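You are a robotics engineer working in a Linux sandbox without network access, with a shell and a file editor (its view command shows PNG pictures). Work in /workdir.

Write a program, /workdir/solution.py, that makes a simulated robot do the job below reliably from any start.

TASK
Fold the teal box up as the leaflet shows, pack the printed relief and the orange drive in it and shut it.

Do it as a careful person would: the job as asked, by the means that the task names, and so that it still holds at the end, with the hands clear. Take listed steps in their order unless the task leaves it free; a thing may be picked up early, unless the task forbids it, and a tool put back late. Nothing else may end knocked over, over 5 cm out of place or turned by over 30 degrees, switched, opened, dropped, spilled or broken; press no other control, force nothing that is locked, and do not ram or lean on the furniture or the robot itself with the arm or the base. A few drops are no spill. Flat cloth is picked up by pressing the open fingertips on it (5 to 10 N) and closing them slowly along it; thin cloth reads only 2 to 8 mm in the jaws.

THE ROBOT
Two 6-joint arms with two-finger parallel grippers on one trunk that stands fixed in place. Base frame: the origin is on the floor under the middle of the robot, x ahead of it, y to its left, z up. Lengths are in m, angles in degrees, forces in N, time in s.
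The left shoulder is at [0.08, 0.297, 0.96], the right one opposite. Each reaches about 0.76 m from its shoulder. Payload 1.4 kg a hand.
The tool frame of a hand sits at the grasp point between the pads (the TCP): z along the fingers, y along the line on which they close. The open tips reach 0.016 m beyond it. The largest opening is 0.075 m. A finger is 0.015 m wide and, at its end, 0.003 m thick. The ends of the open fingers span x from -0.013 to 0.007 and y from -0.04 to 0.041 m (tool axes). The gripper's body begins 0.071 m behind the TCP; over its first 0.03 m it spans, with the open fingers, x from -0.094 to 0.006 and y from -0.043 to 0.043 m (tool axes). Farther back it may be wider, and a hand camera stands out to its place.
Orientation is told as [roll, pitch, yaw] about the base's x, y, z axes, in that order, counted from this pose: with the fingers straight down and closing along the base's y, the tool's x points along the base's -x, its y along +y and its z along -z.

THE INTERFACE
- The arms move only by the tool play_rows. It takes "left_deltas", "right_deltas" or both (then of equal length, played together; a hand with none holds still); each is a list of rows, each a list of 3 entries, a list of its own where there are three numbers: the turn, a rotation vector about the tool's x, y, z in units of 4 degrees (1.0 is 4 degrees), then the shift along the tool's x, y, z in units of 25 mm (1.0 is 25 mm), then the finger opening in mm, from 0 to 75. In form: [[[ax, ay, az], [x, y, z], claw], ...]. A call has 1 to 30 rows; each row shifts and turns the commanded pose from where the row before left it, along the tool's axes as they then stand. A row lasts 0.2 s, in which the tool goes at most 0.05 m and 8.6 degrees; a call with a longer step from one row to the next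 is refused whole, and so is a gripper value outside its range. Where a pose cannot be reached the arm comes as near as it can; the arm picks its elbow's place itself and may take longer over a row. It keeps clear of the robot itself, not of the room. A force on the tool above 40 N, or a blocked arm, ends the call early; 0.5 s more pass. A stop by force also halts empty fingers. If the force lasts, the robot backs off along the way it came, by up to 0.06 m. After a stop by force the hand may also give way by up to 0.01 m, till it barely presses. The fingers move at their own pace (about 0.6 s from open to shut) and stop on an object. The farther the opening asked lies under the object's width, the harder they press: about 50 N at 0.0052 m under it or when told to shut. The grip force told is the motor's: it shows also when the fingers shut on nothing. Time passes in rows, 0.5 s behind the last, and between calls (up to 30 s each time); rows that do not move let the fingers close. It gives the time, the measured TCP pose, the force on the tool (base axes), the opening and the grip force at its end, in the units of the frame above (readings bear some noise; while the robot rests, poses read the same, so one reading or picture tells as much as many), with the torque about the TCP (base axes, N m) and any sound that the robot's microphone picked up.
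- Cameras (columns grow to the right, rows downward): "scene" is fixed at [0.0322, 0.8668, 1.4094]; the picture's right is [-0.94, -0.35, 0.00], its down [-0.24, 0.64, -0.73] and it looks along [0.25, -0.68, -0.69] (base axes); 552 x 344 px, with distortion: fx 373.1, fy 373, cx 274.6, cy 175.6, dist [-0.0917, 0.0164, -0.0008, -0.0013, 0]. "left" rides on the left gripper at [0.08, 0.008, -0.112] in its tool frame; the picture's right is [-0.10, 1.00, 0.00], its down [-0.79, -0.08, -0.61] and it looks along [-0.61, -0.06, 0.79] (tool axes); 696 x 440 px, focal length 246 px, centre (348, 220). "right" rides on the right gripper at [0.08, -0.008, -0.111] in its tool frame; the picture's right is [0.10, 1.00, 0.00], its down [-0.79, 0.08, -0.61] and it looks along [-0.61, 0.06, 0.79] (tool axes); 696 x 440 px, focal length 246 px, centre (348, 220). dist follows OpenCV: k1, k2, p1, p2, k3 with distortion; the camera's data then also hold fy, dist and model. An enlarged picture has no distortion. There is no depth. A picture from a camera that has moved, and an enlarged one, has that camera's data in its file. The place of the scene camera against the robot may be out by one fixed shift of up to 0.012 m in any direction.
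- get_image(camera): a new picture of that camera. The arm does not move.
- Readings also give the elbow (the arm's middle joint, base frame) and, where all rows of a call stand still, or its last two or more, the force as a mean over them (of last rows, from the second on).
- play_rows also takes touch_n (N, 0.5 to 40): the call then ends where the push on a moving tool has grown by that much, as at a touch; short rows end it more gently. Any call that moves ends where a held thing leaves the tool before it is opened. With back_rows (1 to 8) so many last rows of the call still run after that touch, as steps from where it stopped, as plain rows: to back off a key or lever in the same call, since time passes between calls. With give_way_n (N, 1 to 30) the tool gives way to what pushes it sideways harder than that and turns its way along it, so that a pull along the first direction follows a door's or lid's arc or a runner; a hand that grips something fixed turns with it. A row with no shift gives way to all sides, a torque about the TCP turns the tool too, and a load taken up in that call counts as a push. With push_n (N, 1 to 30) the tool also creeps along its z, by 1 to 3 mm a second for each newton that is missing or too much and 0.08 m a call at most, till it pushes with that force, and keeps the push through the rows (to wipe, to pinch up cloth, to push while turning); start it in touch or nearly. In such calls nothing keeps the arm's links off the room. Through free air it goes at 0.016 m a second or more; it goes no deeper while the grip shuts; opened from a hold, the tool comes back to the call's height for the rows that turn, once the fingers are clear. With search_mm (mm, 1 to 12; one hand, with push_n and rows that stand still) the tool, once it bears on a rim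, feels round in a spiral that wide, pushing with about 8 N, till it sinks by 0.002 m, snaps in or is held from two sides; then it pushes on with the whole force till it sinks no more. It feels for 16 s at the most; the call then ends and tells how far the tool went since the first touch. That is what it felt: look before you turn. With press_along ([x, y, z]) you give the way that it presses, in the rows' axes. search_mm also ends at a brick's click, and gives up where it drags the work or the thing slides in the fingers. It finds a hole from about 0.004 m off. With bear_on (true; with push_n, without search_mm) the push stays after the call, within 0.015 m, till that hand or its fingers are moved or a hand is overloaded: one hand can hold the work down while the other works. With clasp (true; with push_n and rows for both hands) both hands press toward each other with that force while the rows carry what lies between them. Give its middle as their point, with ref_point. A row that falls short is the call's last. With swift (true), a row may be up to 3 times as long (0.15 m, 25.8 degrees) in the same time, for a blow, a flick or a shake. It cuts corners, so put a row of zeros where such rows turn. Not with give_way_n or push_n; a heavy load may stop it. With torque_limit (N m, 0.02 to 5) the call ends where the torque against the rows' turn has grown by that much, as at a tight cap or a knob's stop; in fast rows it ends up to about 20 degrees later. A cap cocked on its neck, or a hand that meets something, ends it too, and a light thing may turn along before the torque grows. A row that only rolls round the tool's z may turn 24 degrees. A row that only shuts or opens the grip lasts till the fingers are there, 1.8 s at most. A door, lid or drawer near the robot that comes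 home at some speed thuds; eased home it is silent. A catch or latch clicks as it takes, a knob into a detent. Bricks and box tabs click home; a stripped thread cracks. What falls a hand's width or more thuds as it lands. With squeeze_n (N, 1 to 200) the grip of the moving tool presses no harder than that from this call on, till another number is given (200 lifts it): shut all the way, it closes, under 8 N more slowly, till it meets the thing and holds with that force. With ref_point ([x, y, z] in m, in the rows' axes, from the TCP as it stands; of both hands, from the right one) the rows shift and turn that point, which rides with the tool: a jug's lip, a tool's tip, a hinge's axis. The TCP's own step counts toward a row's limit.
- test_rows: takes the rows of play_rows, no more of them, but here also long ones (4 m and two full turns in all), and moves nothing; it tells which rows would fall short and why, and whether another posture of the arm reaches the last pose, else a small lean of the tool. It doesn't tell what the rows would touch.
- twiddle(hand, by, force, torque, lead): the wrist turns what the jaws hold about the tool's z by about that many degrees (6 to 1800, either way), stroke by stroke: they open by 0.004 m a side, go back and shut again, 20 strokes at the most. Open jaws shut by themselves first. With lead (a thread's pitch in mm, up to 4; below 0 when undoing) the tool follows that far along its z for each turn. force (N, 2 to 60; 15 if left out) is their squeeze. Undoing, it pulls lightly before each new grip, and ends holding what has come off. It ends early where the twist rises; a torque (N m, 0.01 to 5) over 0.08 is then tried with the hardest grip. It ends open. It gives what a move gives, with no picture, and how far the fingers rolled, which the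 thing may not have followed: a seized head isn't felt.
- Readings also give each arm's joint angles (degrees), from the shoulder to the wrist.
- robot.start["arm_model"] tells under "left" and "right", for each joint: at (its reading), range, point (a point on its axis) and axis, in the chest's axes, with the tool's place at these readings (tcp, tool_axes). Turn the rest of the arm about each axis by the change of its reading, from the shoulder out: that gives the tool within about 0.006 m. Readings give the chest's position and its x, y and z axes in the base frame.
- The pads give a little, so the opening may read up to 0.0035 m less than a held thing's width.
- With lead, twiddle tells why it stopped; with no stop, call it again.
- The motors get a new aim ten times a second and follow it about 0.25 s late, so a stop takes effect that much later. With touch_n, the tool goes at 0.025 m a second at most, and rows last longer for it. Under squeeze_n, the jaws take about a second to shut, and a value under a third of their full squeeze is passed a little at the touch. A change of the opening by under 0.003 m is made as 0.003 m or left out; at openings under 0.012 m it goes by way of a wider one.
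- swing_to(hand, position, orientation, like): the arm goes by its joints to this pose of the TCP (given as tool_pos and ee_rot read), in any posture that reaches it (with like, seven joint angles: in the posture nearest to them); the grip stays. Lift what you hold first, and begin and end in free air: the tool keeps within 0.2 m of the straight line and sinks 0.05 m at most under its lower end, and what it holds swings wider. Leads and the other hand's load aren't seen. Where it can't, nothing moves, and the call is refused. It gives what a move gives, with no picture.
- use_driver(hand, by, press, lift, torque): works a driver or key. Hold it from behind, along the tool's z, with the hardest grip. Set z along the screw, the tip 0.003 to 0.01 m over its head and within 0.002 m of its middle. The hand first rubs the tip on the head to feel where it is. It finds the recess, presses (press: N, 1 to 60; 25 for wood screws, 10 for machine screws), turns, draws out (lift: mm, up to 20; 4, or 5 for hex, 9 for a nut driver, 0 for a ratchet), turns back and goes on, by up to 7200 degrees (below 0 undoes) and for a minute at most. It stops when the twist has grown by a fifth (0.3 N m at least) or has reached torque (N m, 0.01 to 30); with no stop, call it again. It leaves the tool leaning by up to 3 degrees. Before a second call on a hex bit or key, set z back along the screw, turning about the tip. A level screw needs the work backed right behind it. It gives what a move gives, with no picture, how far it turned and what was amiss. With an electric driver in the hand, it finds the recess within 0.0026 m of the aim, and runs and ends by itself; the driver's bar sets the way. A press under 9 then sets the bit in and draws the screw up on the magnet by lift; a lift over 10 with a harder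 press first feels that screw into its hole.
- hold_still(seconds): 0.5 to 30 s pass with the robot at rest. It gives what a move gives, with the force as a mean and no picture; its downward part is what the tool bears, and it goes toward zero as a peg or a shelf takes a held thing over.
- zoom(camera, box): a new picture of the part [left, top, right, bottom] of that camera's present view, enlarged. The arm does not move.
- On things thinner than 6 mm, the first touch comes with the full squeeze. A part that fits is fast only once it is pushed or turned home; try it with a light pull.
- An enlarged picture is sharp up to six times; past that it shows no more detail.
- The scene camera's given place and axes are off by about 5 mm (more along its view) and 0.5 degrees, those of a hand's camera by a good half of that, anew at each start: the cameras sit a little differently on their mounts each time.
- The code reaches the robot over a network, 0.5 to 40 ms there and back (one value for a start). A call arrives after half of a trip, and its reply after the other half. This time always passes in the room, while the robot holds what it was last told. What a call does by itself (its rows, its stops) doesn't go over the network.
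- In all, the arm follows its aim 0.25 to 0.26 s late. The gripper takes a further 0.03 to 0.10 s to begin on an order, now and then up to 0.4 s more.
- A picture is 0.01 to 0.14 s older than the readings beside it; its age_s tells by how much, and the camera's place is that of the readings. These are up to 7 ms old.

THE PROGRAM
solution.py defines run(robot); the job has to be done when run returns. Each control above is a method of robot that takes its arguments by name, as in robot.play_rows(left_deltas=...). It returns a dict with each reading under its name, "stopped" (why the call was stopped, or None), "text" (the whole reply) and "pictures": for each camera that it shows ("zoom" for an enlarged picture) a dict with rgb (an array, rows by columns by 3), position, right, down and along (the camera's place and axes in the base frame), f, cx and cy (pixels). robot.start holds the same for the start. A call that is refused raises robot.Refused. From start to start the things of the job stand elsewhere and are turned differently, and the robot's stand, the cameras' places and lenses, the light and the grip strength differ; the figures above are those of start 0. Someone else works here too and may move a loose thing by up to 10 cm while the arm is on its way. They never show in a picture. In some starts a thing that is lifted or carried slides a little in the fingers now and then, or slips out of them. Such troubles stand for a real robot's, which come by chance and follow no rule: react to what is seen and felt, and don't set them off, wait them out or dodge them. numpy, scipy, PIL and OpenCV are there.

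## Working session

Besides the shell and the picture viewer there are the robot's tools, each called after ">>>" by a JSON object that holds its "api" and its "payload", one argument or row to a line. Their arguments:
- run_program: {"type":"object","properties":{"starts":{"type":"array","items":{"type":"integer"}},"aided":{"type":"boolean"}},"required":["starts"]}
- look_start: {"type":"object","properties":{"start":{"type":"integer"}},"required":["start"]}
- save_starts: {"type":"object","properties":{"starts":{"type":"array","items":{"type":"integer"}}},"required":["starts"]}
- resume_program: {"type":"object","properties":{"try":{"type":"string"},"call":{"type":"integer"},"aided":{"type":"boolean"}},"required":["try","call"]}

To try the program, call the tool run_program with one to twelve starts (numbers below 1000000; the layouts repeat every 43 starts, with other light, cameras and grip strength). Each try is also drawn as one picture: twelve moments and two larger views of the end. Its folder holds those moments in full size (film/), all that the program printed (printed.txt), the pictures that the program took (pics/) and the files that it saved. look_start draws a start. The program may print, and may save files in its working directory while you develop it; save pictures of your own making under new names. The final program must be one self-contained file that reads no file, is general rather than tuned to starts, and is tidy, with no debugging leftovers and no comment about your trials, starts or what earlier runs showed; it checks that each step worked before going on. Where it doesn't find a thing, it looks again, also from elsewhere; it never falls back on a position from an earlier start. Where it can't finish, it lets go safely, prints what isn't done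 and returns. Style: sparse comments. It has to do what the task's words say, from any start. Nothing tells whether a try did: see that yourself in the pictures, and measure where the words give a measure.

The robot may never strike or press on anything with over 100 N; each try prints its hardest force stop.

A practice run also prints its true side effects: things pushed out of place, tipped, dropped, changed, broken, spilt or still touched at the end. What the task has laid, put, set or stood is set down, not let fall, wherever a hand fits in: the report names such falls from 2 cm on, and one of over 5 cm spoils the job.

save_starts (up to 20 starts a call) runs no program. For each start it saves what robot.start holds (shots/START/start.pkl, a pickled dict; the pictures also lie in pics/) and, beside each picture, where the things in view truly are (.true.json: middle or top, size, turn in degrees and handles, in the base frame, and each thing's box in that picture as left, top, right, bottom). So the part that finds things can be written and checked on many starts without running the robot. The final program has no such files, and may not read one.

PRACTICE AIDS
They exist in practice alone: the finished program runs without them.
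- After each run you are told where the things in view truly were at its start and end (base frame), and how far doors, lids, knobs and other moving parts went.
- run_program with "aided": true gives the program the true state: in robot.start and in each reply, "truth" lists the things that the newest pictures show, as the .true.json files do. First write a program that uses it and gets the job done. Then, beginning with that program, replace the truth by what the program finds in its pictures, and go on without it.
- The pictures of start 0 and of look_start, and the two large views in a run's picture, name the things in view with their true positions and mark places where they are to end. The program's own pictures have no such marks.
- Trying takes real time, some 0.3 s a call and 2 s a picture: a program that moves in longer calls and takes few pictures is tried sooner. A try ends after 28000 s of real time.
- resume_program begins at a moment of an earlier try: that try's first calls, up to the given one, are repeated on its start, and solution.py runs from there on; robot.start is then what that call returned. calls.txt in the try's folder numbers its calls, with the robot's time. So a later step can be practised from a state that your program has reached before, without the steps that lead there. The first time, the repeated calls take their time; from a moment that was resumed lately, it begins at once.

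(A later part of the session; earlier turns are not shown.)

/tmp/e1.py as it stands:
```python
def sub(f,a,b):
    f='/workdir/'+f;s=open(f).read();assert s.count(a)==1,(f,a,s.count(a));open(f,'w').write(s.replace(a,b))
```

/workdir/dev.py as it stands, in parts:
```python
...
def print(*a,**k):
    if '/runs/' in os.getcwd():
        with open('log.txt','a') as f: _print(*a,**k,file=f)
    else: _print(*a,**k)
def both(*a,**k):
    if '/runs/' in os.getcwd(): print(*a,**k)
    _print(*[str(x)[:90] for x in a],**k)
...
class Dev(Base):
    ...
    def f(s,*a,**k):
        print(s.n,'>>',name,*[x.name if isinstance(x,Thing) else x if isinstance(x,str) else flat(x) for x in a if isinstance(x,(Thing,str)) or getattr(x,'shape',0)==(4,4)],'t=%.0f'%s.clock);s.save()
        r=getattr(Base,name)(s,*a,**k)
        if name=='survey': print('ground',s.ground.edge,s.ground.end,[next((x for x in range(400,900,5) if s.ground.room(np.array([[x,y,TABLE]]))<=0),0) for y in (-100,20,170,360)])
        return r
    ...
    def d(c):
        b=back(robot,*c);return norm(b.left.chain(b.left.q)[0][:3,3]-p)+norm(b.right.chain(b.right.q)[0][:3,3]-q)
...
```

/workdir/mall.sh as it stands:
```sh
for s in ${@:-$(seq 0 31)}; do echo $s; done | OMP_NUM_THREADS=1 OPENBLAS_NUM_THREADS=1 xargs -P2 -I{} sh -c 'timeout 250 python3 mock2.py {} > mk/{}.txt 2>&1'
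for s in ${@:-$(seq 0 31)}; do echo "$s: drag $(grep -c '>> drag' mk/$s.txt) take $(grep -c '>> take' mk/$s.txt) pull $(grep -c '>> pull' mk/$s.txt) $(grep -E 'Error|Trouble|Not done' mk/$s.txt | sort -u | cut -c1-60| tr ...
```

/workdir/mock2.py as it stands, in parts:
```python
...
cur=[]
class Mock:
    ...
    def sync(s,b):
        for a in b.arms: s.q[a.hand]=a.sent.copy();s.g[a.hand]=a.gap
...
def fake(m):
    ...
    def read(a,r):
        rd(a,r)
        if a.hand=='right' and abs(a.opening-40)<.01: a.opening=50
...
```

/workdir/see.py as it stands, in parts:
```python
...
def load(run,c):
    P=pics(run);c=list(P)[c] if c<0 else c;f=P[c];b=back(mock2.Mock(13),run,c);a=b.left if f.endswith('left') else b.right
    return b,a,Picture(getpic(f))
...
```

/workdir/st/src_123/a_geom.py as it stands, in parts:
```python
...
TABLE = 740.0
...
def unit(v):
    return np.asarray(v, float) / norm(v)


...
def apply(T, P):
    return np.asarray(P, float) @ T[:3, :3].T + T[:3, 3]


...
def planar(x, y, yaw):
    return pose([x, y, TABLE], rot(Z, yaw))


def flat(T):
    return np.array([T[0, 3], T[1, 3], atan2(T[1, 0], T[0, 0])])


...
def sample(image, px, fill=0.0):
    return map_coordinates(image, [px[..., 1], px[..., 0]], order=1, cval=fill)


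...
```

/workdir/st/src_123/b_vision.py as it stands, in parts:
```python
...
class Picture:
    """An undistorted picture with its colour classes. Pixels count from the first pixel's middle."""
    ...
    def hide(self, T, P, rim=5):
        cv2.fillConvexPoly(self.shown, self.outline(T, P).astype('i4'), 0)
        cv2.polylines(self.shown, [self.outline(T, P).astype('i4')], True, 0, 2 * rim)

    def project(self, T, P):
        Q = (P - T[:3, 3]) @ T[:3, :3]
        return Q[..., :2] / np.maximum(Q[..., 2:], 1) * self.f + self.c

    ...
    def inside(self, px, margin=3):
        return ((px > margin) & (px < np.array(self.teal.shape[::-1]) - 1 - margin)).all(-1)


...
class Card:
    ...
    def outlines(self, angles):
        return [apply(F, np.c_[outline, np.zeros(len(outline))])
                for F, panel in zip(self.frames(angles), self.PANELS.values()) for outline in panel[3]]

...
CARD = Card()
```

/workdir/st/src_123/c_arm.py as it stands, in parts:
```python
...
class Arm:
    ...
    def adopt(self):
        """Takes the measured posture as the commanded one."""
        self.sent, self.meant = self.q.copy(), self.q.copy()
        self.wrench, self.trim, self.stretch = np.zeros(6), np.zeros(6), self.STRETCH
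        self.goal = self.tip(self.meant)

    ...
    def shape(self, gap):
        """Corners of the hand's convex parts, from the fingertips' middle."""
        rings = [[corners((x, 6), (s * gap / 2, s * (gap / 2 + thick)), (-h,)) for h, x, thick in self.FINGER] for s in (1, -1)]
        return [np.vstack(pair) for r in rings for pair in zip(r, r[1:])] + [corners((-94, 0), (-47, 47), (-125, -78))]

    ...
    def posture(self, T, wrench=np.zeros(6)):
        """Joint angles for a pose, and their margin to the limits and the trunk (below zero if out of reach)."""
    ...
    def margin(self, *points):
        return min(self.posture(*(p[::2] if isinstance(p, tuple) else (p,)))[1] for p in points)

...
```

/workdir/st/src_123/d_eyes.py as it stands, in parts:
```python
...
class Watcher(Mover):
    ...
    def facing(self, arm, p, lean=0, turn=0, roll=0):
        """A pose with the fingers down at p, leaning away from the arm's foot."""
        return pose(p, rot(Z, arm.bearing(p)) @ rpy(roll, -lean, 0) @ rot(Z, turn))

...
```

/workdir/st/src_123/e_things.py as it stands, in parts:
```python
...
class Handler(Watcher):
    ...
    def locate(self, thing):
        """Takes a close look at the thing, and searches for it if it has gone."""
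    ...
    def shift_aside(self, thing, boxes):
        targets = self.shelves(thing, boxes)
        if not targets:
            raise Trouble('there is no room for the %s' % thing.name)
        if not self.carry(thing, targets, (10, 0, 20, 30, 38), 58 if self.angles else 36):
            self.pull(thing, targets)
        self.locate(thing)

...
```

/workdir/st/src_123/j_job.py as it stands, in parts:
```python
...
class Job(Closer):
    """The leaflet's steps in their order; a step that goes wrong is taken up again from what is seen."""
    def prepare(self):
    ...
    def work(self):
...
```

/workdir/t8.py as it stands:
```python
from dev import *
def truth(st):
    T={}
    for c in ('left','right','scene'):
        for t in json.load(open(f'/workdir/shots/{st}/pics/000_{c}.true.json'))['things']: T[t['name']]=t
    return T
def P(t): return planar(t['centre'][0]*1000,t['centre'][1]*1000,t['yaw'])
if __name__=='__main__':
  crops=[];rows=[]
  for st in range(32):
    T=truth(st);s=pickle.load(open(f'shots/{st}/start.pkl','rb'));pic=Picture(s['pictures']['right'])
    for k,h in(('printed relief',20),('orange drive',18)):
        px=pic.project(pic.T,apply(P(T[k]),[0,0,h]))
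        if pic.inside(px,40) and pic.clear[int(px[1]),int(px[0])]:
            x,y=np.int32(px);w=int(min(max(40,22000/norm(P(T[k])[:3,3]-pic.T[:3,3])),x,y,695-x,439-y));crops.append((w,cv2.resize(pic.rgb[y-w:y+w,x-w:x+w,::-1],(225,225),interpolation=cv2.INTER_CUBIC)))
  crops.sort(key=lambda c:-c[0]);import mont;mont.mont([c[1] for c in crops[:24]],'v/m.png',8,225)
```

```bash
cd /workdir; cut -c1-60 runs/123_start35/calls.txt | sed -n 30,110p | awk '{printf "%s:%s:%s ", $1,$2,substr($4,1,4)}'; echo; ls runs/123_start35/pics | grep png | tr '\n' ' '; cat dev.py
```

```text
30:40.3:get_ 31:43.8:play 32:44.8:hold 33:44.9:get_ 34:45.7:play 35:46.7:play 36:49.4:play 37:50.5:hold 38:50.5:get_ 39:58.5:play 40:59.4:play 41:64.2:play 42:66.2:play 43:67.1:play 44:68.0:play 45:70.2:play 46:71.2:hold 47:71.2:get_ 48:73.8:play 49:74.8:play 50:78.3:play 51:79.3:hold 52:79.3:get_ 53:87.2:play 54:88.1:play 55:92.9:play 56:94.9:play 57:95.8:play 58:96.8:play 59:98.9:play 60:99.9:hold 61:100.0:get_ 62:102.7:play 63:103.7:play 64:107.0:play 65:108.0:hold 66:108.1:get_ 67:115.8:play 68:116.8:play 69:121.3:play 70:123.3:play 71:124.2:play 72:125.2:play 73:127.3:play 74:128.3:hold 75:128.4:get_ 76:130.9:play 77:131.8:play 78:135.2:play 79:136.2:hold 80:136.3:get_ 81:144.0:play 82:144.9:play 83:149.7:play 84:151.6:play 85:152.6:play 86:153.5:play 87:155.7:play 88:156.7:hold 89:156.7:get_ 90:159.3:play 91:160.2:play 92:163.6:play 93:164.6:hold 94:164.6:get_ 95:172.4:play 96:173.3:play 97:177.9:play 98:179.9:play 99:180.8:play 100:181.8:play 101:184.0:play 102:185.0:hold 103:185.0:get_ 104:187.6:play 105:188.5:play 106:191.9:play 107:192.9:hold 108:192.9:get_ 109:200.6:play 110:201.6:play 
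000_left.png 000_right.png 000_scene.png 004_left.png 008_left.png 013_right.png 016_right.png 020_right.png 024_right.png 027_right.png 032_right.png 035_right.png 039_right.png 045_right.png 057_left.png 063_right.png 075_left.png 081_right.png 092_left.png 098_right.png 109_left.png 115_right.png 126_left.png 132_right.png 142_left.png 148_right.png 158_left.png 164_right.png import sys,glob,pickle,json,time
sys.path.insert(0,'/workdir/src')
import importlib,os
sys.path.append('/workdir/st');top=importlib.import_module(os.environ.get('TOP') or sorted(os.path.basename(f)[:-3] for f in glob.glob('/workdir/src/?_*.py'))[-1])
globals().update({k:v for k,v in vars(top).items() if not k.startswith('__')})
np.set_printoptions(linewidth=200,suppress=True,precision=1)
import builtins
_print=builtins.print
def print(*a,**k):
    if '/runs/' in os.getcwd():
        with open('log.txt','a') as f: _print(*a,**k,file=f)
    else: _print(*a,**k)
def both(*a,**k):
    if '/runs/' in os.getcwd(): print(*a,**k)
    _print(*[str(x)[:90] for x in a],**k)
top.print=both
NM={'front wall':'front','wall top':'top','inner wall':'inner','back wall':'back','lid':'lid','lid flap':'flap','left side':'side-','right side':'side+','left front ear':'front ear-','right front ear':'front ear+','left back ear':'back ear-','right back ear':'back ear+','left lid wing':'wing-','right lid wing':'wing+'}
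SH={k:(''.join(w[0] for w in k.rstrip('+-').split())+k[-1] if k[-1] in'+-' else k[:3]) for k in NM.values()}
Base=Job
class Dev(Base):
    n=0
    def __init__(s,robot):
        s.truth={};s.tr={};s.absorb(robot.start);s.mock=type(robot).__name__=='Mock';s.clock=0;super().__init__(robot)
    def absorb(s,r):
        for t in r.get('truth',[]):
            k=t['name'].replace('teal box ','');s.truth[k]=t
            if k in NM: s.tr[NM[k]]=t['now']
    def call(s,name,**k):
        r=super().call(name,**k);s.absorb(r);s.n+=1;s.clock=r.get('clock',s.clock)
        for a in s.arms:
            if a.hand+'_wrist_force' in r: a.force=np.array(r[a.hand+'_wrist_force']);a.grip=r[a.hand+'_grip_force']
        if r.get('stopped') or 'out of reach' in r.get('text',''): print(s.n,'STOP',(r.get('stopped') or r['text'][r['text'].find('out of reach')-11:])[:200])
        if r.get('heard'): print(s.n,'SOUND',r['heard'])
        s.save()
        return r
    def trueB(s): t=s.truth['teal box'];return np.array([t['centre'][0]*1000,t['centre'][1]*1000,t['yaw']])
    def ang(s,*names): return ' '.join('%s=%.0f'%(SH[k],s.tr[k]) for k in (names or s.tr) if k in s.tr and abs(s.tr[k])>.5)
    def look(s,arm,*scans,**k):
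        if s.mock: s.n+=1;return s.robot.look(s,arm,scans)
        f=super().look(arm,*scans,**k)
        names=[x for sc in scans for x in([sc[0]] if isinstance(sc,tuple) else sc[0])]
        names+=[k for k in s.tr if k not in names and abs(s.tr[k]-s.angle(k))>5]
        print(s.n,'look',arm.hand[0],f['count'],'%.2f'%f['share'],flat(s.box),flat(s.box)-s.trueB() if s.truth else '',' '.join('%s=%.0f/%.0f'%(SH[k],s.angle(k),s.tr.get(k,-1)) for k in names))
        s.save()
        return f
    def st(s,c,tag,*names):
        a=c.arm;w=c.where()
        print(s.n,tag,'in',w[0],'out',w[1],'F',a.force,'gap %.1f %.0f'%(a.opening,a.grip),s.ang(*names))
    def note(s,c,tag,*names):
        if isinstance(tag,Thing):
            f=names[0];t=s.truth.get('printed relief' if tag.name=='relief' else 'orange drive')
            d=flat(f[2])-[t['centre'][0]*1000,t['centre'][1]*1000,t['yaw']] if f and t else np.zeros(3);d[2]=wrap(d[2],180)
            print(s.n,'spy',tag.name,f and '%.2f %.2f %s %s'%(f[0],f[1],flat(f[2]),d))
        elif c: s.st(c,tag,*s.changed())
        else: print(s.n,tag,s.ang(*s.changed()))
    def changed(s):
        last=s.__dict__.setdefault('last',{});ch=[k for k in s.tr if abs(s.tr[k]-last.get(k,0))>1.5];last.update({k:s.tr[k] for k in ch});return ch or ['none']
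    def save(s):
        keep=s.__dict__.pop("changed",None)
        try: s.save0()
        finally:
            if keep: s.changed=keep
    def save0(s):
        if not s.mock: pickle.dump({k:(v if k!='views' else []) for k,v in s.__dict__.items() if k not in('robot','ground')},open('state%d.pkl'%s.n,'wb'))
        if not s.mock and getattr(s,'ground',None) and s.n<130: pickle.dump(s.ground,open('ground.pkl','wb'))
    def sight(s,arm,yaws,pic=None):
        if s.mock and pic is None: return dict(T=inv(s.box)@arm.eye(),H=np.eye(6)*1000,count=200,share=1)
        f=super().sight(arm,yaws,pic);print(s.n,'sight',f and (f['count'],round(f['share'],2)));return f
    def shot(s,w=60,p=None):
        c=s.robot.start['pictures'].get('scene') if not hasattr(s,'cam0') else s.cam0
        pic=Picture(dict(c,rgb=np.zeros((8,8,3),'u1')));x,y=pic.project(pic.T,s.box[:3,3] if p is None else p)
        x=np.clip(x,w,552-w);y=np.clip(y,w*.62,344-w*.62)
        return s.call('zoom',camera='scene',box=[int(x-w),int(y-w*.62),int(x+w),int(y+w*.62)])
def traced(name):
    def f(s,*a,**k):
        print(s.n,'>>',name,*[x.name if isinstance(x,Thing) else x if isinstance(x,str) else flat(x) for x in a if isinstance(x,(Thing,str)) or getattr(x,'shape',0)==(4,4)],'t=%.0f'%s.clock);s.save()
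        r=getattr(Base,name)(s,*a,**k)
        if name=='survey': print('ground',s.ground.edge,s.ground.end,[next((x for x in range(400,900,5) if s.ground.room(np.array([[x,y,TABLE]]))<=0),0) for y in (-100,20,170,360)])
        return r
    setattr(Dev,name,f)
for k in 'survey fold_sides tuck_ears build_front crease_lid pack shut recover drag pull take put raise_flap raise_front roll_over seat steady raise_lid swing_lid tuck'.split(): traced(k)
def rundir(run): return glob.glob('/workdir/runs/%03d_start%d'%run if isinstance(run,tuple) else '/workdir/runs/%03d_*'%run)[0]
def back(robot,run,n):
    s=Dev.__new__(Dev);s.__dict__=pickle.load(open(rundir(run)+'/state%d.pkl'%n,'rb'));s.robot=robot;s.mock=type(robot).__name__=='Mock'
    g=rundir(run)+'/ground.pkl';s.ground=pickle.load(open(g,'rb')) if os.path.exists(g) else None
    s.cam0=pickle.load(open('/workdir/shots/%d/start.pkl'%(int(rundir(run).split('start')[1])%43),'rb'))['pictures']['scene'];s.cam0['rgb']=None
    for t,g in zip(s.things,(.76,.6)): t.__dict__.setdefault('good',g);t.__dict__.setdefault('belief',1)
    for a in s.arms: a.__dict__.setdefault('stretch',103);a.__dict__.setdefault('range',a.__dict__.get('limits'))
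    if s.mock and hasattr(robot,'sync'): robot.sync(s)
    return s
def getpic(f):
    p=json.load(open(f+'.json'));p['rgb']=cv2.imread(f+'.png')[:,:,::-1].copy();return p
def balls(a):
    T=a.goal;g=a.gap/2;B=[]
    for sy in (1,-1):
        for h,r,xs in ((4,5,(0,)),(14,7,(-1,-11)),(28,8,(-2,-14,-26)),(44,11,(-5,-22,-40)),(62,14,(-8,-32,-56,-78))): B+=[(x,sy*(g+r*.6),-h,r) for x in xs]
    B+=[(x,y,-100,20) for x in (-12,-44,-76) for y in (-30,0,30)]+[(-44,0,z,36) for z in (-135,-170,-205)]+[(80,0,-128,22),(45,0,-140,12),(10,0,-150,12)]
    B=np.array(B,float);F,P,A=a.chain(a.meant)
    arm=[np.r_[P[3],50],np.r_[P[4],45]]+[np.r_[P[3]+(P[2]-P[3])*t,42] for t in (.25,.5,.75,1)]
    return np.vstack([np.c_[apply(T,B[:,:3]),B[:,3]],arm])
def apart(s):
    A,C=balls(s.left),balls(s.right);return (norm(A[:,None,:3]-C[:,:3],axis=2)-A[:,None,3]-C[:,3]).min()
def find(robot,cands):
    if type(robot).__name__=='Mock': return back(robot,*next((c for c in cands if c[0][1]==int(sys.argv[1])),cands[0]))
    p=np.array(robot.start['left_tool_pos'])*1000;q=np.array(robot.start['right_tool_pos'])*1000
    def d(c):
        b=back(robot,*c);return norm(b.left.chain(b.left.q)[0][:3,3]-p)+norm(b.right.chain(b.right.q)[0][:3,3]-q)
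    return back(robot,*min(cands,key=d))
```

```bash
cd /workdir; cat > t_view.py <<'E'
from mock2 import *
from t8 import P
pts=np.vstack([np.linspace(a,b,int(norm(b-a)/10)+2)[:-1] for o in CARD.outlines({}) for a,b in zip(o,np.roll(o,-1,0))])
for st in range(43):
    m=Mock(st);T={t['name']:t for t in m.start['truth']};j=Job(m);j.box=P(T['teal box']);line='%2d %s'%(st,np.int32(flat(j.box)))
    for arm in j.arms:
        pic=Picture(m.start['pictures'][arm.hand])
        for part in arm.shape(75): pic.hide(inv(arm.TIP)@arm.mount,part)
        spots = apply(j.box, [[0, v, 0] for v in range(-60, 200, 20)])
        spot = spots[norm(spots[:, :2] - [380, 170 * arm.side], axis=1).argmin()]
        foot=arm.pivots[0]*[1,1,0];out = unit(spot * [1, 1, 0] - foot);line+=' | %3d:'%((spot-foot)@out)
        for back, height, lean, turn, roll in ((50, 150, 8, 0, 0), (120, 160, 5, 55, 0), (80, 105, 20, 20, -25),(80, 105, 20, -20, 25), (120, 125, 12, -55, 0)):
            for r in np.arange(min((spot - foot) @ out - back, 370 / max(out[0], 0.8)), 150, -10):
                K = j.facing(arm, foot + r * out + (TABLE + height) * Z, lean, turn, roll)
                if arm.margin(K) > 6:
                    E=K@inv(arm.TIP)@arm.mount;Q=apply(j.box,pts);px=pic.project(E,Q)
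                    line+=' %3d'%(100*(pic.inside(px)*sample(pic.shown,px)).mean());break
            else: line+='   -'
    print(line)
E
python3 t_view.py
```

```text
 0 [308 232   5] | 283:  67   -  48   -   - | 535:  75  95   -  80   -
 1 [481 116  25] | 390:  73  66  75  84  88 | 574:  73  68  72  91  77
 2 [364 227  -5] | 326:  70  50  51   -  80 | 554:  71  93  77  79  73
 3 [422 -40 -17] | 447:  94  75  85  56  59 | 399:  82  91  87  86  76
 4 [470 230  17] | 435:  69  54  50  80  83 | 637:  58  77  80  90  70
 5 [492  23  -3] | 460:  88  82  81  66  67 | 503:  77  83  80  82  71
 6 [485 207  22] | 435:  70  62  60  82  88 | 635:  62  73  77  87  68
 7 [464 326 161] | 374:  80  51  48  93  64 | 571:  72  87  69  72  68
 8 [437 235 157] | 372:  91  62  65  78  71 | 480:  74  84  67  70  67
 9 [396 174  18] | 358:  69  63  60  79  88 | 547:  77  82  80  85  76
10 [447 -16 -26] | 489:  92  72  87  58  59 | 427:  77  94  78  78  73
11 [446 188   3] | 408:  71  59  58  92  84 | 578:  64  89  82  87  75
12 [417 125 -10] | 388:  82  71  73  86  74 | 503:  79  95  80  81  74
13 [419  55 -10] | 403:  88  78  78  69  70 | 457:  80  92  83  83  75
14 [354 146   3] | 322:  74   -  67   -   - | 487:  80  92  87  85  76
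15 [347 170 -35] | 319:  89  76  77   -   - | 490:  83  75   -  74   -
16 [327 151  -6] | 298:  76   -  69   -   - | 470:  76  93   -  78   -
17 [ 386  273 -161] | 378:  63  52  53  79  79 | 556:  76  76  70  78  79
18 [468 146  19] | 400:  72  65  74  88  89 | 578:  72  75  77  86  79
19 [321 257  21] | 299:  62   -  45   -   - | 575:  73  87   -  91  76
20 [424 122  11] | 372:  73  65  74  88  88 | 522:  78  83  80  82  72
21 [471 231 -19] | 411:  88  57  56  93  73 | 614:  61  90  70  72  71
22 [404 191   1] | 367:  72  59  59  93  84 | 552:  72  93  86  86  75
23 [327  90 -14] | 312:  91   -  78   -   - | 416:  77  93   -  78   -
24 [565 220  43] | 450:  70  64  72  82  91 | 724:  59  54  63  75  66
25 [472 271  -1] | 420:  74  51  52  93  72 | 655:  55  85  74  76  63
26 [438 189 -11] | 396:  80  62  63  95  76 | 565:  69  94  77  79  73
27 [441 176 -26] | 396:  88  60  63  92  75 | 551:  77  86  76  79  76
28 [321 196  -1] | 288:  70   -  58   -   - | 507:  79  95   -  81   -
29 [439  98  10] | 385:  76  68  73  86  84 | 516:  80  81  79  85  77
30 [460  65  -7] | 433:  90  78  79  71  71 | 497:  78  90  84  88  74
31 [399 151  -5] | 364:  77  66  69  93  81 | 514:  77  94  80  80  74
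32 [429 130  14] | 370:  72  65  73  88  89 | 534:  78  79  77  84  72
33 [353 136  20] | 320:  69   -  63   -   - | 492:  80  81  79  85  77
34 [471 238 -18] | 410:  87  57  55  93  71 | 620:  59  89  69  72  70
35 [336 169   9] | 305:  70   -  60   -   - | 499:  80  90   -  86   -
36 [443 233  33] | 402:  65  60  53  72  85 | 636:  65  70  77  84  73
37 [277 264  13] | 249:   -   -   -   -   - | 555:  68  93   -  84   -
38 [324 207 -10] | 284:  77   -  61   -   - | 514:  77  91   -  76   -
39 [411 227  16] | 379:  68  54  51  78  83 | 596:  63  84  80  90  70
40 [493 187 -25] | 440:  88  57  56  92  70 | 594:  69  89  72  75  73
41 [353 279  29] | 331:  62  53  46  72  79 | 618:  65  77   -  88  68
42 [268 194  17] | 278:  55   -   -   -   - | 491:  79  90   -  86   -
```

```bash
cd /workdir; cp st/limit.py solution.py; for e in -4 4.5; do E3=$e sh mall.sh 35; grep -m2 UNREACH mk/35.txt; done; cp st/final.py solution.py; cat st/limit.py; grep '>>' mk/36.txt | head -12; python3 - <<'E'
import json
for s in (35,36,37,42):
    T={}
    for c in ('scene','left','right'):
        for t in json.load(open(f'/workdir/shots/{s}/pics/000_{c}.true.json'))['things']: T[t['name']]=t
    print(s,{k:(t['centre'],t.get('yaw')) for k,t in T.items() if not k.startswith('teal box ')})
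E
```

```text
35: drag 1 take 3 pull 0  time 643 pics 38 cpu 15 tuck apart 21 349 r 362 84 853
35: drag 1 take 3 pull 0  time 646 pics 38 cpu 15 tuck apart 21 353 r 362 84 853
import sys; sys.path.insert(0,'/workdir')
from dev import *
class Quit(Exception): pass
old=Dev.recover;count=[];call=Dev.call
def quit(s):
    count.append(1)
    if len(count)>8: raise Quit()
    old(s)
def timed(s,*a,**k):
    if s.clock>2400: raise Quit()
    return call(s,*a,**k)
def run(robot):
    Dev.recover=quit;Dev.call=timed
    try: Dev(robot).work()
    except Quit: both('QUIT')
12 >> survey t=26
15 >> fold_sides t=33
15 >> drag [380. 140.   0.] t=33
18 >> take relief [ 322.7  -51.8 -163. ] t=37
26 >> put [ 390.  -199.3  -90. ] t=47
35 >> recover t=60
43 >> fold_sides t=72
43 >> drag [380. 140.   0.] t=72
46 >> recover t=78
54 >> fold_sides t=90
54 >> drag [380. 140.   0.] t=90
57 >> recover t=96
35 {'teal box': ([0.336, 0.169, 0.741], 9.0), 'printed relief': ([0.417, -0.251, 0.752], -15.0), 'orange drive': ([0.483, -0.043, 0.749], -46.0)}
36 {'teal box': ([0.443, 0.233, 0.741], 33.0), 'printed relief': ([0.322, -0.052, 0.752], -163.0), 'orange drive': ([0.466, -0.013, 0.749], -48.0)}
37 {'teal box': ([0.277, 0.264, 0.741], 13.0), 'printed relief': ([0.309, -0.03, 0.752], 57.0), 'orange drive': ([0.572, -0.012, 0.749], 178.0)}
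42 {'teal box': ([0.268, 0.194, 0.741], 17.0), 'printed relief': ([0.269, -0.057, 0.752], -77.0), 'orange drive': ([0.493, -0.017, 0.749], -54.0)}
```

```bash
cd /workdir; cat > t_view2.py <<'E'
from mock2 import *
from t8 import P
pts=np.vstack([np.linspace(a,b,int(norm(b-a)/10)+2)[:-1] for o in CARD.outlines({}) for a,b in zip(o,np.roll(o,-1,0))])
for st in (0,2,14,15,16,19,23,28,33,35,37,38,41,42):
    m=Mock(st);T={t['name']:t for t in m.start['truth']};j=Job(m);j.box=P(T['teal box']);line='%2d %s'%(st,np.int32(flat(j.box)))
    for arm in j.arms:
        pic=Picture(m.start['pictures'][arm.hand])
        for part in arm.shape(75): pic.hide(inv(arm.TIP)@arm.mount,part)
        spots = apply(j.box, [[0, v, 0] for v in range(-60, 200, 20)])
        spot = spots[norm(spots[:, :2] - [380, 170 * arm.side], axis=1).argmin()]
        foot=arm.pivots[0]*[1,1,0];out = unit(spot * [1, 1, 0] - foot);line+=' | %3d:'%((spot-foot)@out)
        for back, height, lean, turn, roll in ((50, 150, 8, 0, 0), (120, 160, 5, 55, 0), (80, 105, 20, 20, -25),(80, 105, 20, -20, 25), (120, 125, 12, -55, 0)):
            ideal=min((spot - foot) @ out - back, 370 / max(out[0], 0.8))
            for r in [*np.arange(ideal,150,-10),*np.arange(ideal+10,480,10)]:
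                K = j.facing(arm, foot + r * out + (TABLE + height) * Z, lean, turn, roll)
                if arm.margin(K) > 6:
                    E=K@inv(arm.TIP)@arm.mount;Q=apply(j.box,pts);px=pic.project(E,Q)
                    line+=' %3d(%+3d)'%(100*(pic.inside(px)*sample(pic.shown,px)).mean(),r-ideal);break
            else: line+='   -'
    print(line)
E
python3 t_view2.py
```

```text
 0 [308 232   5] | 283:  67( +0)  45(+50)  48( +0)  64(+60)  79(+50) | 535:  75( +0)  95( +0)   -  80( +0)  76(+50)
 2 [364 227  -5] | 326:  70( +0)  50( +0)  51( +0)  88(+10)  80( +0) | 554:  71( +0)  93( +0)  77( +0)  79( +0)  73( +0)
14 [354 146   3] | 322:  74( +0)  64(+10)  67( +0)  83(+20)  87(+10) | 487:  80( +0)  92( +0)  87( +0)  85( +0)  76( +0)
15 [347 170 -35] | 319:  89( +0)  76( +0)  77( +0)  79(+10)  71(+10) | 490:  83( +0)  75( +0)   -  74( +0)  80(+60)
16 [327 151  -6] | 298:  76( +0)  67(+30)  69( +0)  81(+40)  82(+30) | 470:  76( +0)  93( +0)  68(+60)  78( +0)  75(+50)
19 [321 257  21] | 299:  62( +0)  49(+20)  45( +0)  66(+30)  79(+30) | 575:  73( +0)  87( +0)   -  91( +0)  76( +0)
23 [327  90 -14] | 312:  91( +0)  78(+10)  78( +0)  66(+20)  64(+20) | 416:  77( +0)  93( +0)  64(+80)  78( +0)  77(+70)
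28 [321 196  -1] | 288:  70( +0)  56(+40)  58( +0)  72(+50)  83(+40) | 507:  79( +0)  95( +0)   -  81( +0)  78(+50)
33 [353 136  20] | 320:  69( +0)  64(+20)  63( +0)  70(+30)  90(+10) | 492:  80( +0)  81( +0)  79( +0)  85( +0)  77( +0)
35 [336 169   9] | 305:  70( +0)  62(+30)  60( +0)  71(+40)  85(+30) | 499:  80( +0)  90( +0)  81(+20)  86( +0)  75(+10)
37 [277 264  13] | 249:  63(+10)  45(+80)  44(+30)  57(+80)  79(+80) | 555:  68( +0)  93( +0)   -  84( +0)   -
38 [324 207 -10] | 284:  77( +0)  59(+40)  61( +0)  83(+50)  79(+50) | 514:  77( +0)  91( +0)   -  76( +0)  76(+60)
41 [353 279  29] | 331:  62( +0)  53( +0)  46( +0)  72( +0)  79( +0) | 618:  65( +0)  77( +0)   -  88( +0)  68( +0)
42 [268 194  17] | 278:  55( +0)  49(+90)  44(+10)  43(+100)  74(+70) | 491:  79( +0)  90( +0)   -  86( +0)   -
```

```bash
cd /workdir; python3 - <<'E'
import cv2,numpy as np
a=[cv2.imread('runs/123_start35/pics/%s.png'%n) for n in ('039_right','045_right','063_right','057_left')]
cv2.imwrite('v/m.png',np.vstack([np.hstack(a[:2]),np.hstack(a[2:])]))
E
cat runs/123_start35/pics/063_right.json | head -c 900
```

```text
{"position": [0.3725, -0.1271, 0.9815], "right": [-0.612, 0.7908, -0.0106], "down": [0.5299, 0.4198, 0.7369], "along": [0.5872, 0.4453, -0.676], "f": 245.9, "cx": 348.0, "cy": 220.0, "age_s": 0.026}
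```

View /workdir/v/m.png

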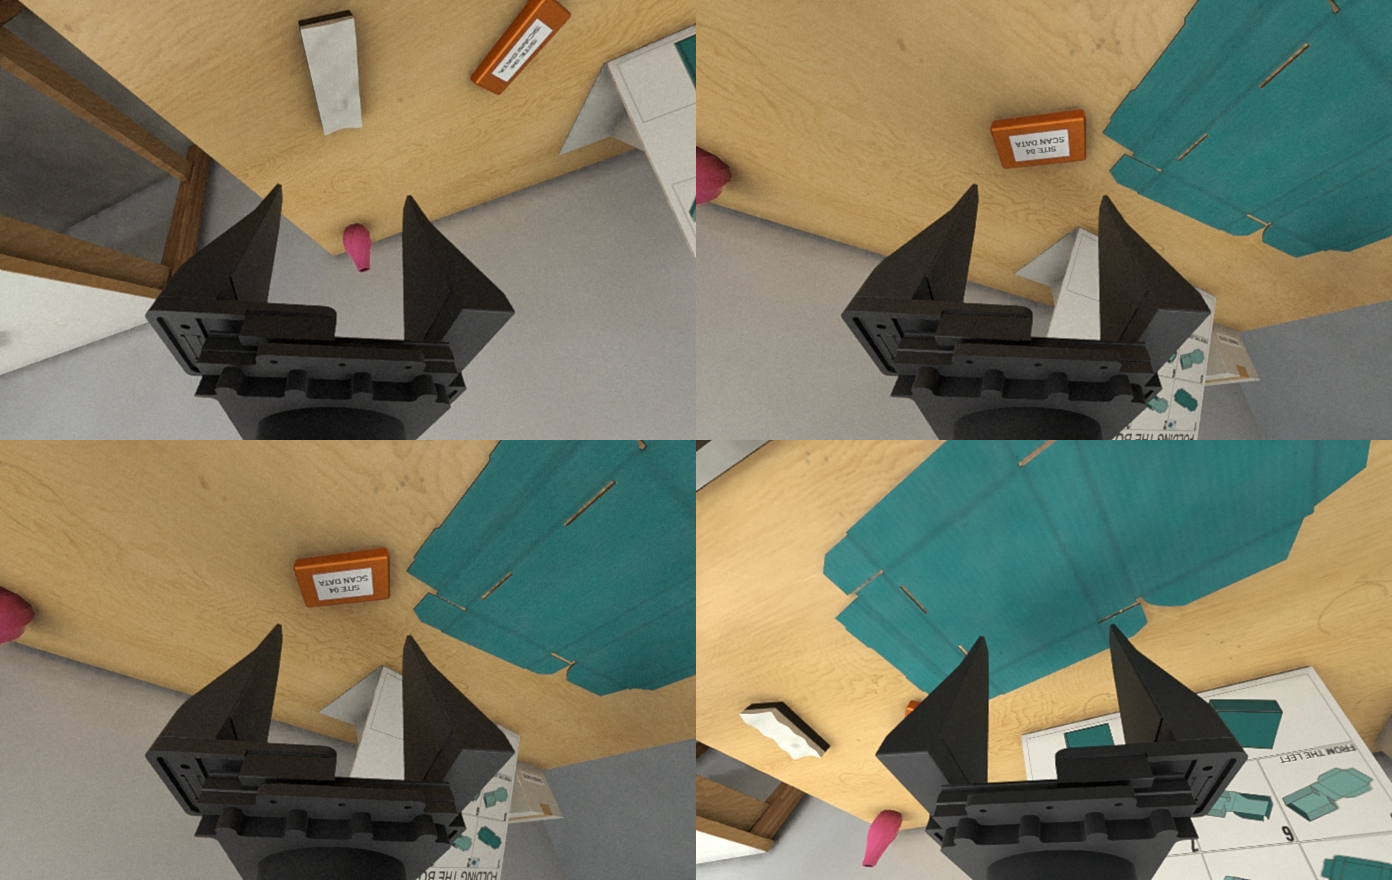

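```bash
cd /workdir; python3 - <<'E'
exec(open('/tmp/e1.py').read())
sub('src/d_eyes.py',"""            for r in np.arange(min((spot - foot) @ out - back, 370 / max(out[0], 0.8)), 150, -10):
""","""            best = min((spot - foot) @ out - back, 370 / max(out[0], 0.8))
            for r in [*np.arange(best, 150, -10), *np.arange(best + 10, best + 120, 10)]:
""")
E
cat > t_pick.py <<'E'
import sys;sys.argv=[sys.argv[0],'35']+sys.argv[1:]
from mock2 import *
import mock2,traceback,dev,copy
from t8 import P
dev._print=lambda *a,**k:None
pr=builtins.print
m=Mock(35);fake(m);j=Dev(m);cur[:]=[j];j.prepare();rng=np.random.default_rng(int(sys.argv[2]));mode=sys.argv[3]
for it in range(int(sys.argv[4])):
    a=j.right;a.error=np.r_[rng.normal(0,1,3),rng.normal(0,2.5,3),np.zeros(6)];a.base=planar(*rng.normal(0,[4,4,.7]));a.base[2,3]=0
    a.sent=a.q=a.meant=a.posture(j.facing(a,np.array([290,-430,TABLE+190])))[0];a.adopt();m.sync(j)
    th=j.things[1];p=[483,-43,-46]+rng.normal(0,3,3) if mode=='35' else rng.uniform([260,-330,0],[600,20,180])
    th.pose=planar(*p);j.things[0].pose=planar(417,-251,-15) if mode=='35' else planar(700,-500,0)
    boxes=[j.box,planar(380,140,0)]
    try:
        j.locate(th);j.shift_aside(th,boxes)
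    except Trouble as t:
        tb=traceback.extract_tb(sys.exc_info()[2]);pr(it,p,a.error[:6],t,[f'{f.name}:{f.lineno}' for f in tb[1:-1]])
        fr=sys.exc_info()[2]
        while fr.tb_next: fr=fr.tb_next
        L=fr.tb_frame.f_locals
        if 'miss' in L: pr('   ',L['T'][:3,3],L['q'],a.meant,'%.1f'%L['miss'])
pr(j.right.range)
E
OMP_NUM_THREADS=1 timeout 500 python3 t_pick.py 1 35 40 & OMP_NUM_THREADS=1 timeout 500 python3 t_pick.py 2 any 80 > /tmp/p2.txt; wait; echo; cat /tmp/p2.txt
```

```text
[[-148.  -88.    2.  -88.    2. -118.]
 [ 173.  118.  175.   88.  178.  118.]]

[[-148.  -88.    2.  -88.    2. -118.]
 [ 173.  118.  175.   88.  178.  118.]]
```

```bash
cd /workdir; cat > solution.py <<'E'
import sys; sys.path.insert(0,'/workdir')
from dev import *
import traceback
class Quit(Exception): pass
def quit(s):
    print(traceback.format_exc());raise Quit()
rf=Dev.raise_flap
def stop(s,*a): raise Quit()
def run(robot):
    Dev.recover=quit;Dev.raise_flap=stop
    try: Dev(robot).work()
    except Quit: both('QUIT')
E
```

```text
(no output)
```

>>> {"api": "run_program", "payload": {
  "starts": [35,37,42],
  "aided": true
}}

```text
start 35: the program ran to its end; ended at 57 s after 46 calls; force stops 0; side effects: none; picture: runs/125_start35/film.png
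truly, at the start (base frame, m): teal box middle [0.336, 0.169, 0.741], turned 9.0 degrees; printed relief middle [0.417, -0.251, 0.752], turned -15.0 degrees; teal box inside top [0.336, 0.171, 0.743], turned 9.0 degrees; orange drive middle [0.483, -0.043, 0.749], turned -46.0 degrees; teal box right side middle [0.438, 0.186, 0.741], turned to 0.0 degrees (shut 90.0, open 0.0); teal box right back ear middle [0.42, 0.292, 0.741], turned to 0.0 degrees (shut 90.0, open 0.0); teal box back wall middle [0.318, 0.276, 0.741], turned to -0.0 degrees (shut 90.0, open 0.0); teal box front wall middle [0.354, 0.062, 0.741], turned to -0.0 degrees (shut 90.0, open 0.0); teal box right front ear middle [0.456, 0.077, 0.741], turned to -0.0 degrees (shut 90.0, open 0.0); teal box left side middle [0.234, 0.152, 0.741], turned to 0.0 degrees (shut 90.0, open 0.0); teal box wall top middle [0.358, 0.038, 0.741], turned to -0.0 degrees (shut 90.0, open 0.0); teal box right lid wing middle [0.393, 0.396, 0.741], turned to 0.0 degrees (shut 90.0, open 0.0); teal box lid middle [0.302, 0.378, 0.741], turned to 0.0 degrees (shut 90.0, open 0.0); teal box inner wall middle [0.362, 0.014, 0.741], turned to 0.0 degrees (shut 90.0, open 0.0); teal box left front ear middle [0.252, 0.044, 0.741], turned to -0.0 degrees (shut 90.0, open 0.0); teal box left lid wing middle [0.209, 0.365, 0.741], turned to 0.0 degrees (shut 90.0, open 0.0)
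truly, at the end (base frame, m): teal box middle [0.336, 0.169, 0.741], turned 9.0 degrees; printed relief middle [0.417, -0.251, 0.752], turned -15.0 degrees; teal box inside top [0.336, 0.171, 0.743], turned 9.0 degrees; orange drive middle [0.483, -0.043, 0.749], turned -46.0 degrees; teal box inner wall middle [0.362, 0.014, 0.741], turned to 0.0 degrees (shut 90.0, open 0.0); teal box wall top middle [0.358, 0.038, 0.741], turned to -0.0 degrees (shut 90.0, open 0.0); teal box right front ear middle [0.456, 0.077, 0.741], turned to -0.0 degrees (shut 90.0, open 0.0); teal box lid middle [0.302, 0.378, 0.741], turned to 0.0 degrees (shut 90.0, open 0.0); teal box lid flap middle [0.286, 0.475, 0.741], turned to 0.0 degrees (shut 90.0, open 0.0); teal box front wall middle [0.354, 0.062, 0.741], turned to -0.0 degrees (shut 90.0, open 0.0); teal box left lid wing middle [0.209, 0.365, 0.741], turned to 0.0 degrees (shut 90.0, open 0.0); teal box right lid wing middle [0.393, 0.396, 0.741], turned to 0.0 degrees (shut 90.0, open 0.0); teal box back wall middle [0.318, 0.276, 0.741], turned to -0.0 degrees (shut 90.0, open 0.0); teal box left front ear middle [0.252, 0.044, 0.741], turned to -0.0 degrees (shut 90.0, open 0.0); teal box left back ear middle [0.217, 0.259, 0.741], turned to 0.0 degrees (shut 90.0, open 0.0); teal box right back ear middle [0.42, 0.292, 0.741], turned to 0.0 degrees (shut 90.0, open 0.0)
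truly, parts that move: teal box right side turns from 90 (shut) to 0 (open) degrees: 0 at the start, 0 to 0 on the way, 0 at the end; teal box right back ear turns from 90 (shut) to 0 (open) degrees: 0 at the start, 0 to 0 on the way, 0 at the end; teal box back wall turns from 90 (shut) to 0 (open) degrees: -0 at the start, -0 to -0 on the way, -0 at the end; teal box front wall turns from 90 (shut) to 0 (open) degrees: -0 at the start, -0 to -0 on the way, -0 at the end; teal box right front ear turns from 90 (shut) to 0 (open) degrees: -0 at the start, -0 to -0 on the way, -0 at the end; teal box left side turns from 90 (shut) to 0 (open) degrees: 0 at the start, 0 to 0 on the way, 0 at the end; teal box wall top turns from 90 (shut) to 0 (open) degrees: -0 at the start, -0 to -0 on the way, -0 at the end; teal box right lid wing turns from 90 (shut) to 0 (open) degrees: 0 at the start, 0 to 0 on the way, 0 at the end
Trouble: the right hand cannot reach there
QUIT

start 37: the program ran to its end; ended at 119 s after 90 calls; force stops 0; side effects: none; picture: runs/125_start37/film.png
truly, at the start (base frame, m): teal box middle [0.277, 0.264, 0.741], turned 13.0 degrees; printed relief middle [0.309, -0.03, 0.752], turned 57.0 degrees; teal box inside top [0.277, 0.265, 0.743], turned 13.0 degrees; orange drive middle [0.572, -0.012, 0.749], turned 178.0 degrees; teal box right side middle [0.378, 0.287, 0.741], turned to 0.0 degrees (shut 90.0, open 0.0); teal box back wall middle [0.252, 0.369, 0.741], turned to -0.0 degrees (shut 90.0, open 0.0); teal box left side middle [0.177, 0.24, 0.741], turned to 0.0 degrees (shut 90.0, open 0.0); teal box front wall middle [0.302, 0.158, 0.741], turned to -0.0 degrees (shut 90.0, open 0.0); teal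 box right back ear middle [0.353, 0.392, 0.741], turned to 0.0 degrees (shut 90.0, open 0.0); teal box wall top middle [0.307, 0.134, 0.741], turned to 0.0 degrees (shut 90.0, open 0.0); teal box left back ear middle [0.152, 0.345, 0.741], turned to 0.0 degrees (shut 90.0, open 0.0); teal box right front ear middle [0.402, 0.18, 0.741], turned to -0.0 degrees (shut 90.0, open 0.0); teal box left front ear middle [0.202, 0.133, 0.741], turned to -0.0 degrees (shut 90.0, open 0.0); teal box inner wall middle [0.313, 0.11, 0.741], turned to 0.0 degrees (shut 90.0, open 0.0); teal box lid middle [0.229, 0.47, 0.741], turned to 0.0 degrees (shut 90.0, open 0.0); teal box right lid wing middle [0.319, 0.494, 0.741], turned to 0.0 degrees (shut 90.0, open 0.0)
truly, at the end (base frame, m): teal box middle [0.369, 0.147, 0.742], turned 0.0 degrees; printed relief middle [0.39, -0.196, 0.752], turned 91.0 degrees; teal box inside top [0.369, 0.149, 0.743], turned 0.0 degrees; orange drive middle [0.572, -0.012, 0.749], turned 178.0 degrees; teal box back wall middle [0.37, 0.256, 0.742], turned to -0.0 degrees (shut 90.0, open 0.0); teal box right back ear middle [0.473, 0.254, 0.742], turned to 0.5 degrees (shut 90.0, open 0.0); teal box right side middle [0.472, 0.146, 0.742], turned to 0.1 degrees (shut 90.0, open 0.0); teal box left back ear middle [0.267, 0.256, 0.742], turned to 0.2 degrees (shut 90.0, open 0.0); teal box left side middle [0.266, 0.148, 0.742], turned to 0.3 degrees (shut 90.0, open 0.0); teal box lid middle [0.371, 0.359, 0.741], turned to 0.0 degrees (shut 90.0, open 0.0); teal box front wall middle [0.368, 0.039, 0.742], turned to 0.2 degrees (shut 90.0, open 0.0); teal box right lid wing middle [0.464, 0.361, 0.742], turned to 0.1 degrees (shut 90.0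, open 0.0); teal box left lid wing middle [0.277, 0.362, 0.742], turned to 0.1 degrees (shut 90.0, open 0.0); teal box wall top middle [0.368, 0.014, 0.742], turned to -0.0 degrees (shut 90.0, open 0.0); teal box right front ear middle [0.471, 0.036, 0.742], turned to 0.6 degrees (shut 90.0, open 0.0); teal box left front ear middle [0.265, 0.038, 0.742], turned to 0.5 degrees (shut 90.0, open 0.0)
truly, parts that move: teal box right side turns from 90 (shut) to 0 (open) degrees: 0 at the start, 0 to 0.1 on the way, 0.1 at the end; teal box back wall turns from 90 (shut) to 0 (open) degrees: -0 at the start, -0 to 0.1 on the way, -0 at the end; teal box left side turns from 90 (shut) to 0 (open) degrees: 0 at the start, 0 to 0.3 on the way, 0.3 at the end; teal box front wall turns from 90 (shut) to 0 (open) degrees: -0 at the start, -0 to 0.3 on the way, 0.2 at the end; teal box right back ear turns from 90 (shut) to 0 (open) degrees: 0 at the start, 0 to 0.5 on the way, 0.5 at the end; teal box wall top turns from 90 (shut) to 0 (open) degrees: 0 at the start, 0 to 0 on the way, -0 at the end; teal box left back ear turns from 90 (shut) to 0 (open) degrees: 0 at the start, 0 to 0.2 on the way, 0.2 at the end; teal box right front ear turns from 90 (shut) to 0 (open) degrees: -0 at the start, -0 to 0.6 on the way, 0.6 at the end
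QUIT

start 42: the program ran to its end; ended at 103 s after 74 calls; force stops 0; side effects: none; picture: runs/125_start42/film.png
truly, at the start (base frame, m): teal box middle [0.268, 0.194, 0.741], turned 17.0 degrees; printed relief middle [0.269, -0.057, 0.752], turned -77.0 degrees; teal box inside top [0.267, 0.196, 0.743], turned 17.0 degrees; orange drive middle [0.493, -0.017, 0.749], turned -54.0 degrees; teal box back wall middle [0.236, 0.298, 0.741], turned to -0.0 degrees (shut 90.0, open 0.0); teal box right back ear middle [0.335, 0.327, 0.741], turned to 0.0 degrees (shut 90.0, open 0.0); teal box right side middle [0.367, 0.224, 0.741], turned to 0.0 degrees (shut 90.0, open 0.0); teal box lid middle [0.207, 0.396, 0.741], turned to 0.0 degrees (shut 90.0, open 0.0); teal box right lid wing middle [0.295, 0.426, 0.741], turned to 0.0 degrees (shut 90.0, open 0.0); teal box left side middle [0.169, 0.164, 0.741], turned to 0.0 degrees (shut 90.0, open 0.0); teal box front wall middle [0.299, 0.09, 0.741], turned to -0.0 degrees (shut 90.0, open 0.0); teal box right front ear middle [0.398, 0.118, 0.741], turned to -0.0 degrees (shut 90.0, open 0.0); teal box wall top middle [0.306, 0.067, 0.741], turned to -0.0 degrees (shut 90.0, open 0.0); teal box left lid wing middle [0.116, 0.372, 0.741], turned to 0.0 degrees (shut 90.0, open 0.0); teal box inner wall middle [0.313, 0.043, 0.741], turned to 0.0 degrees (shut 90.0, open 0.0); teal box left front ear middle [0.201, 0.059, 0.741], turned to -0.0 degrees (shut 90.0, open 0.0)
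truly, at the end (base frame, m): teal box middle [0.369, 0.152, 0.741], turned -2.0 degrees; printed relief middle [0.218, -0.092, 0.752], turned -74.0 degrees; teal box inside top [0.369, 0.154, 0.743], turned -2.0 degrees; orange drive middle [0.399, -0.19, 0.749], turned -70.0 degrees; teal box back wall middle [0.373, 0.26, 0.742], turned to 0.0 degrees (shut 90.0, open 0.0); teal box right side middle [0.472, 0.148, 0.742], turned to 0.0 degrees (shut 90.0, open 0.0); teal box right back ear middle [0.476, 0.256, 0.742], turned to 0.3 degrees (shut 90.0, open 0.0); teal box left side middle [0.266, 0.156, 0.742], turned to 0.0 degrees (shut 90.0, open 0.0); teal box left back ear middle [0.27, 0.263, 0.742], turned to 0.1 degrees (shut 90.0, open 0.0); teal box lid middle [0.377, 0.363, 0.742], turned to -0.0 degrees (shut 90.0, open 0.0); teal box front wall middle [0.365, 0.044, 0.742], turned to 0.2 degrees (shut 90.0, open 0.0); teal box right lid wing middle [0.47, 0.363, 0.742], turned to 0.0 degrees (shut 90.0, open 0.0); teal box wall top middle [0.364, 0.019, 0.742], turned to -0.0 degrees (shut 90.0, open 0.0); teal box right front ear middle [0.468, 0.038, 0.742], turned to 0.5 degrees (shut 90.0, open 0.0); teal box left lid wing middle [0.283, 0.369, 0.742], turned to -0.0 degrees (shut 90.0, open 0.0); teal box left front ear middle [0.262, 0.045, 0.742], turned to 0.0 degrees (shut 90.0, open 0.0)
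truly, parts that move: teal box back wall turns from 90 (shut) to 0 (open) degrees: -0 at the start, -0 to 0.1 on the way, 0 at the end; teal box right back ear turns from 90 (shut) to 0 (open) degrees: 0 at the start, 0 to 0.3 on the way, 0.3 at the end; teal box right side turns from 90 (shut) to 0 (open) degrees: 0 at the start, 0 to 0 on the way, 0 at the end; teal box lid turns from 90 (shut) to 0 (open) degrees: 0 at the start, 0 to 0.1 on the way, -0 at the end; teal box right lid wing turns from 90 (shut) to 0 (open) degrees: 0 at the start, -0.1 to 0.1 on the way, 0 at the end; teal box left side turns from 90 (shut) to 0 (open) degrees: 0 at the start, 0 to 0 on the way, 0 at the end; teal box front wall turns from 90 (shut) to 0 (open) degrees: -0 at the start, -0 to 0.2 on the way, 0.2 at the end; teal box right front ear turns from 90 (shut) to 0 (open) degrees: -0 at the start, -0 to 0.5 on the way, 0.5 at the end
QUIT
```

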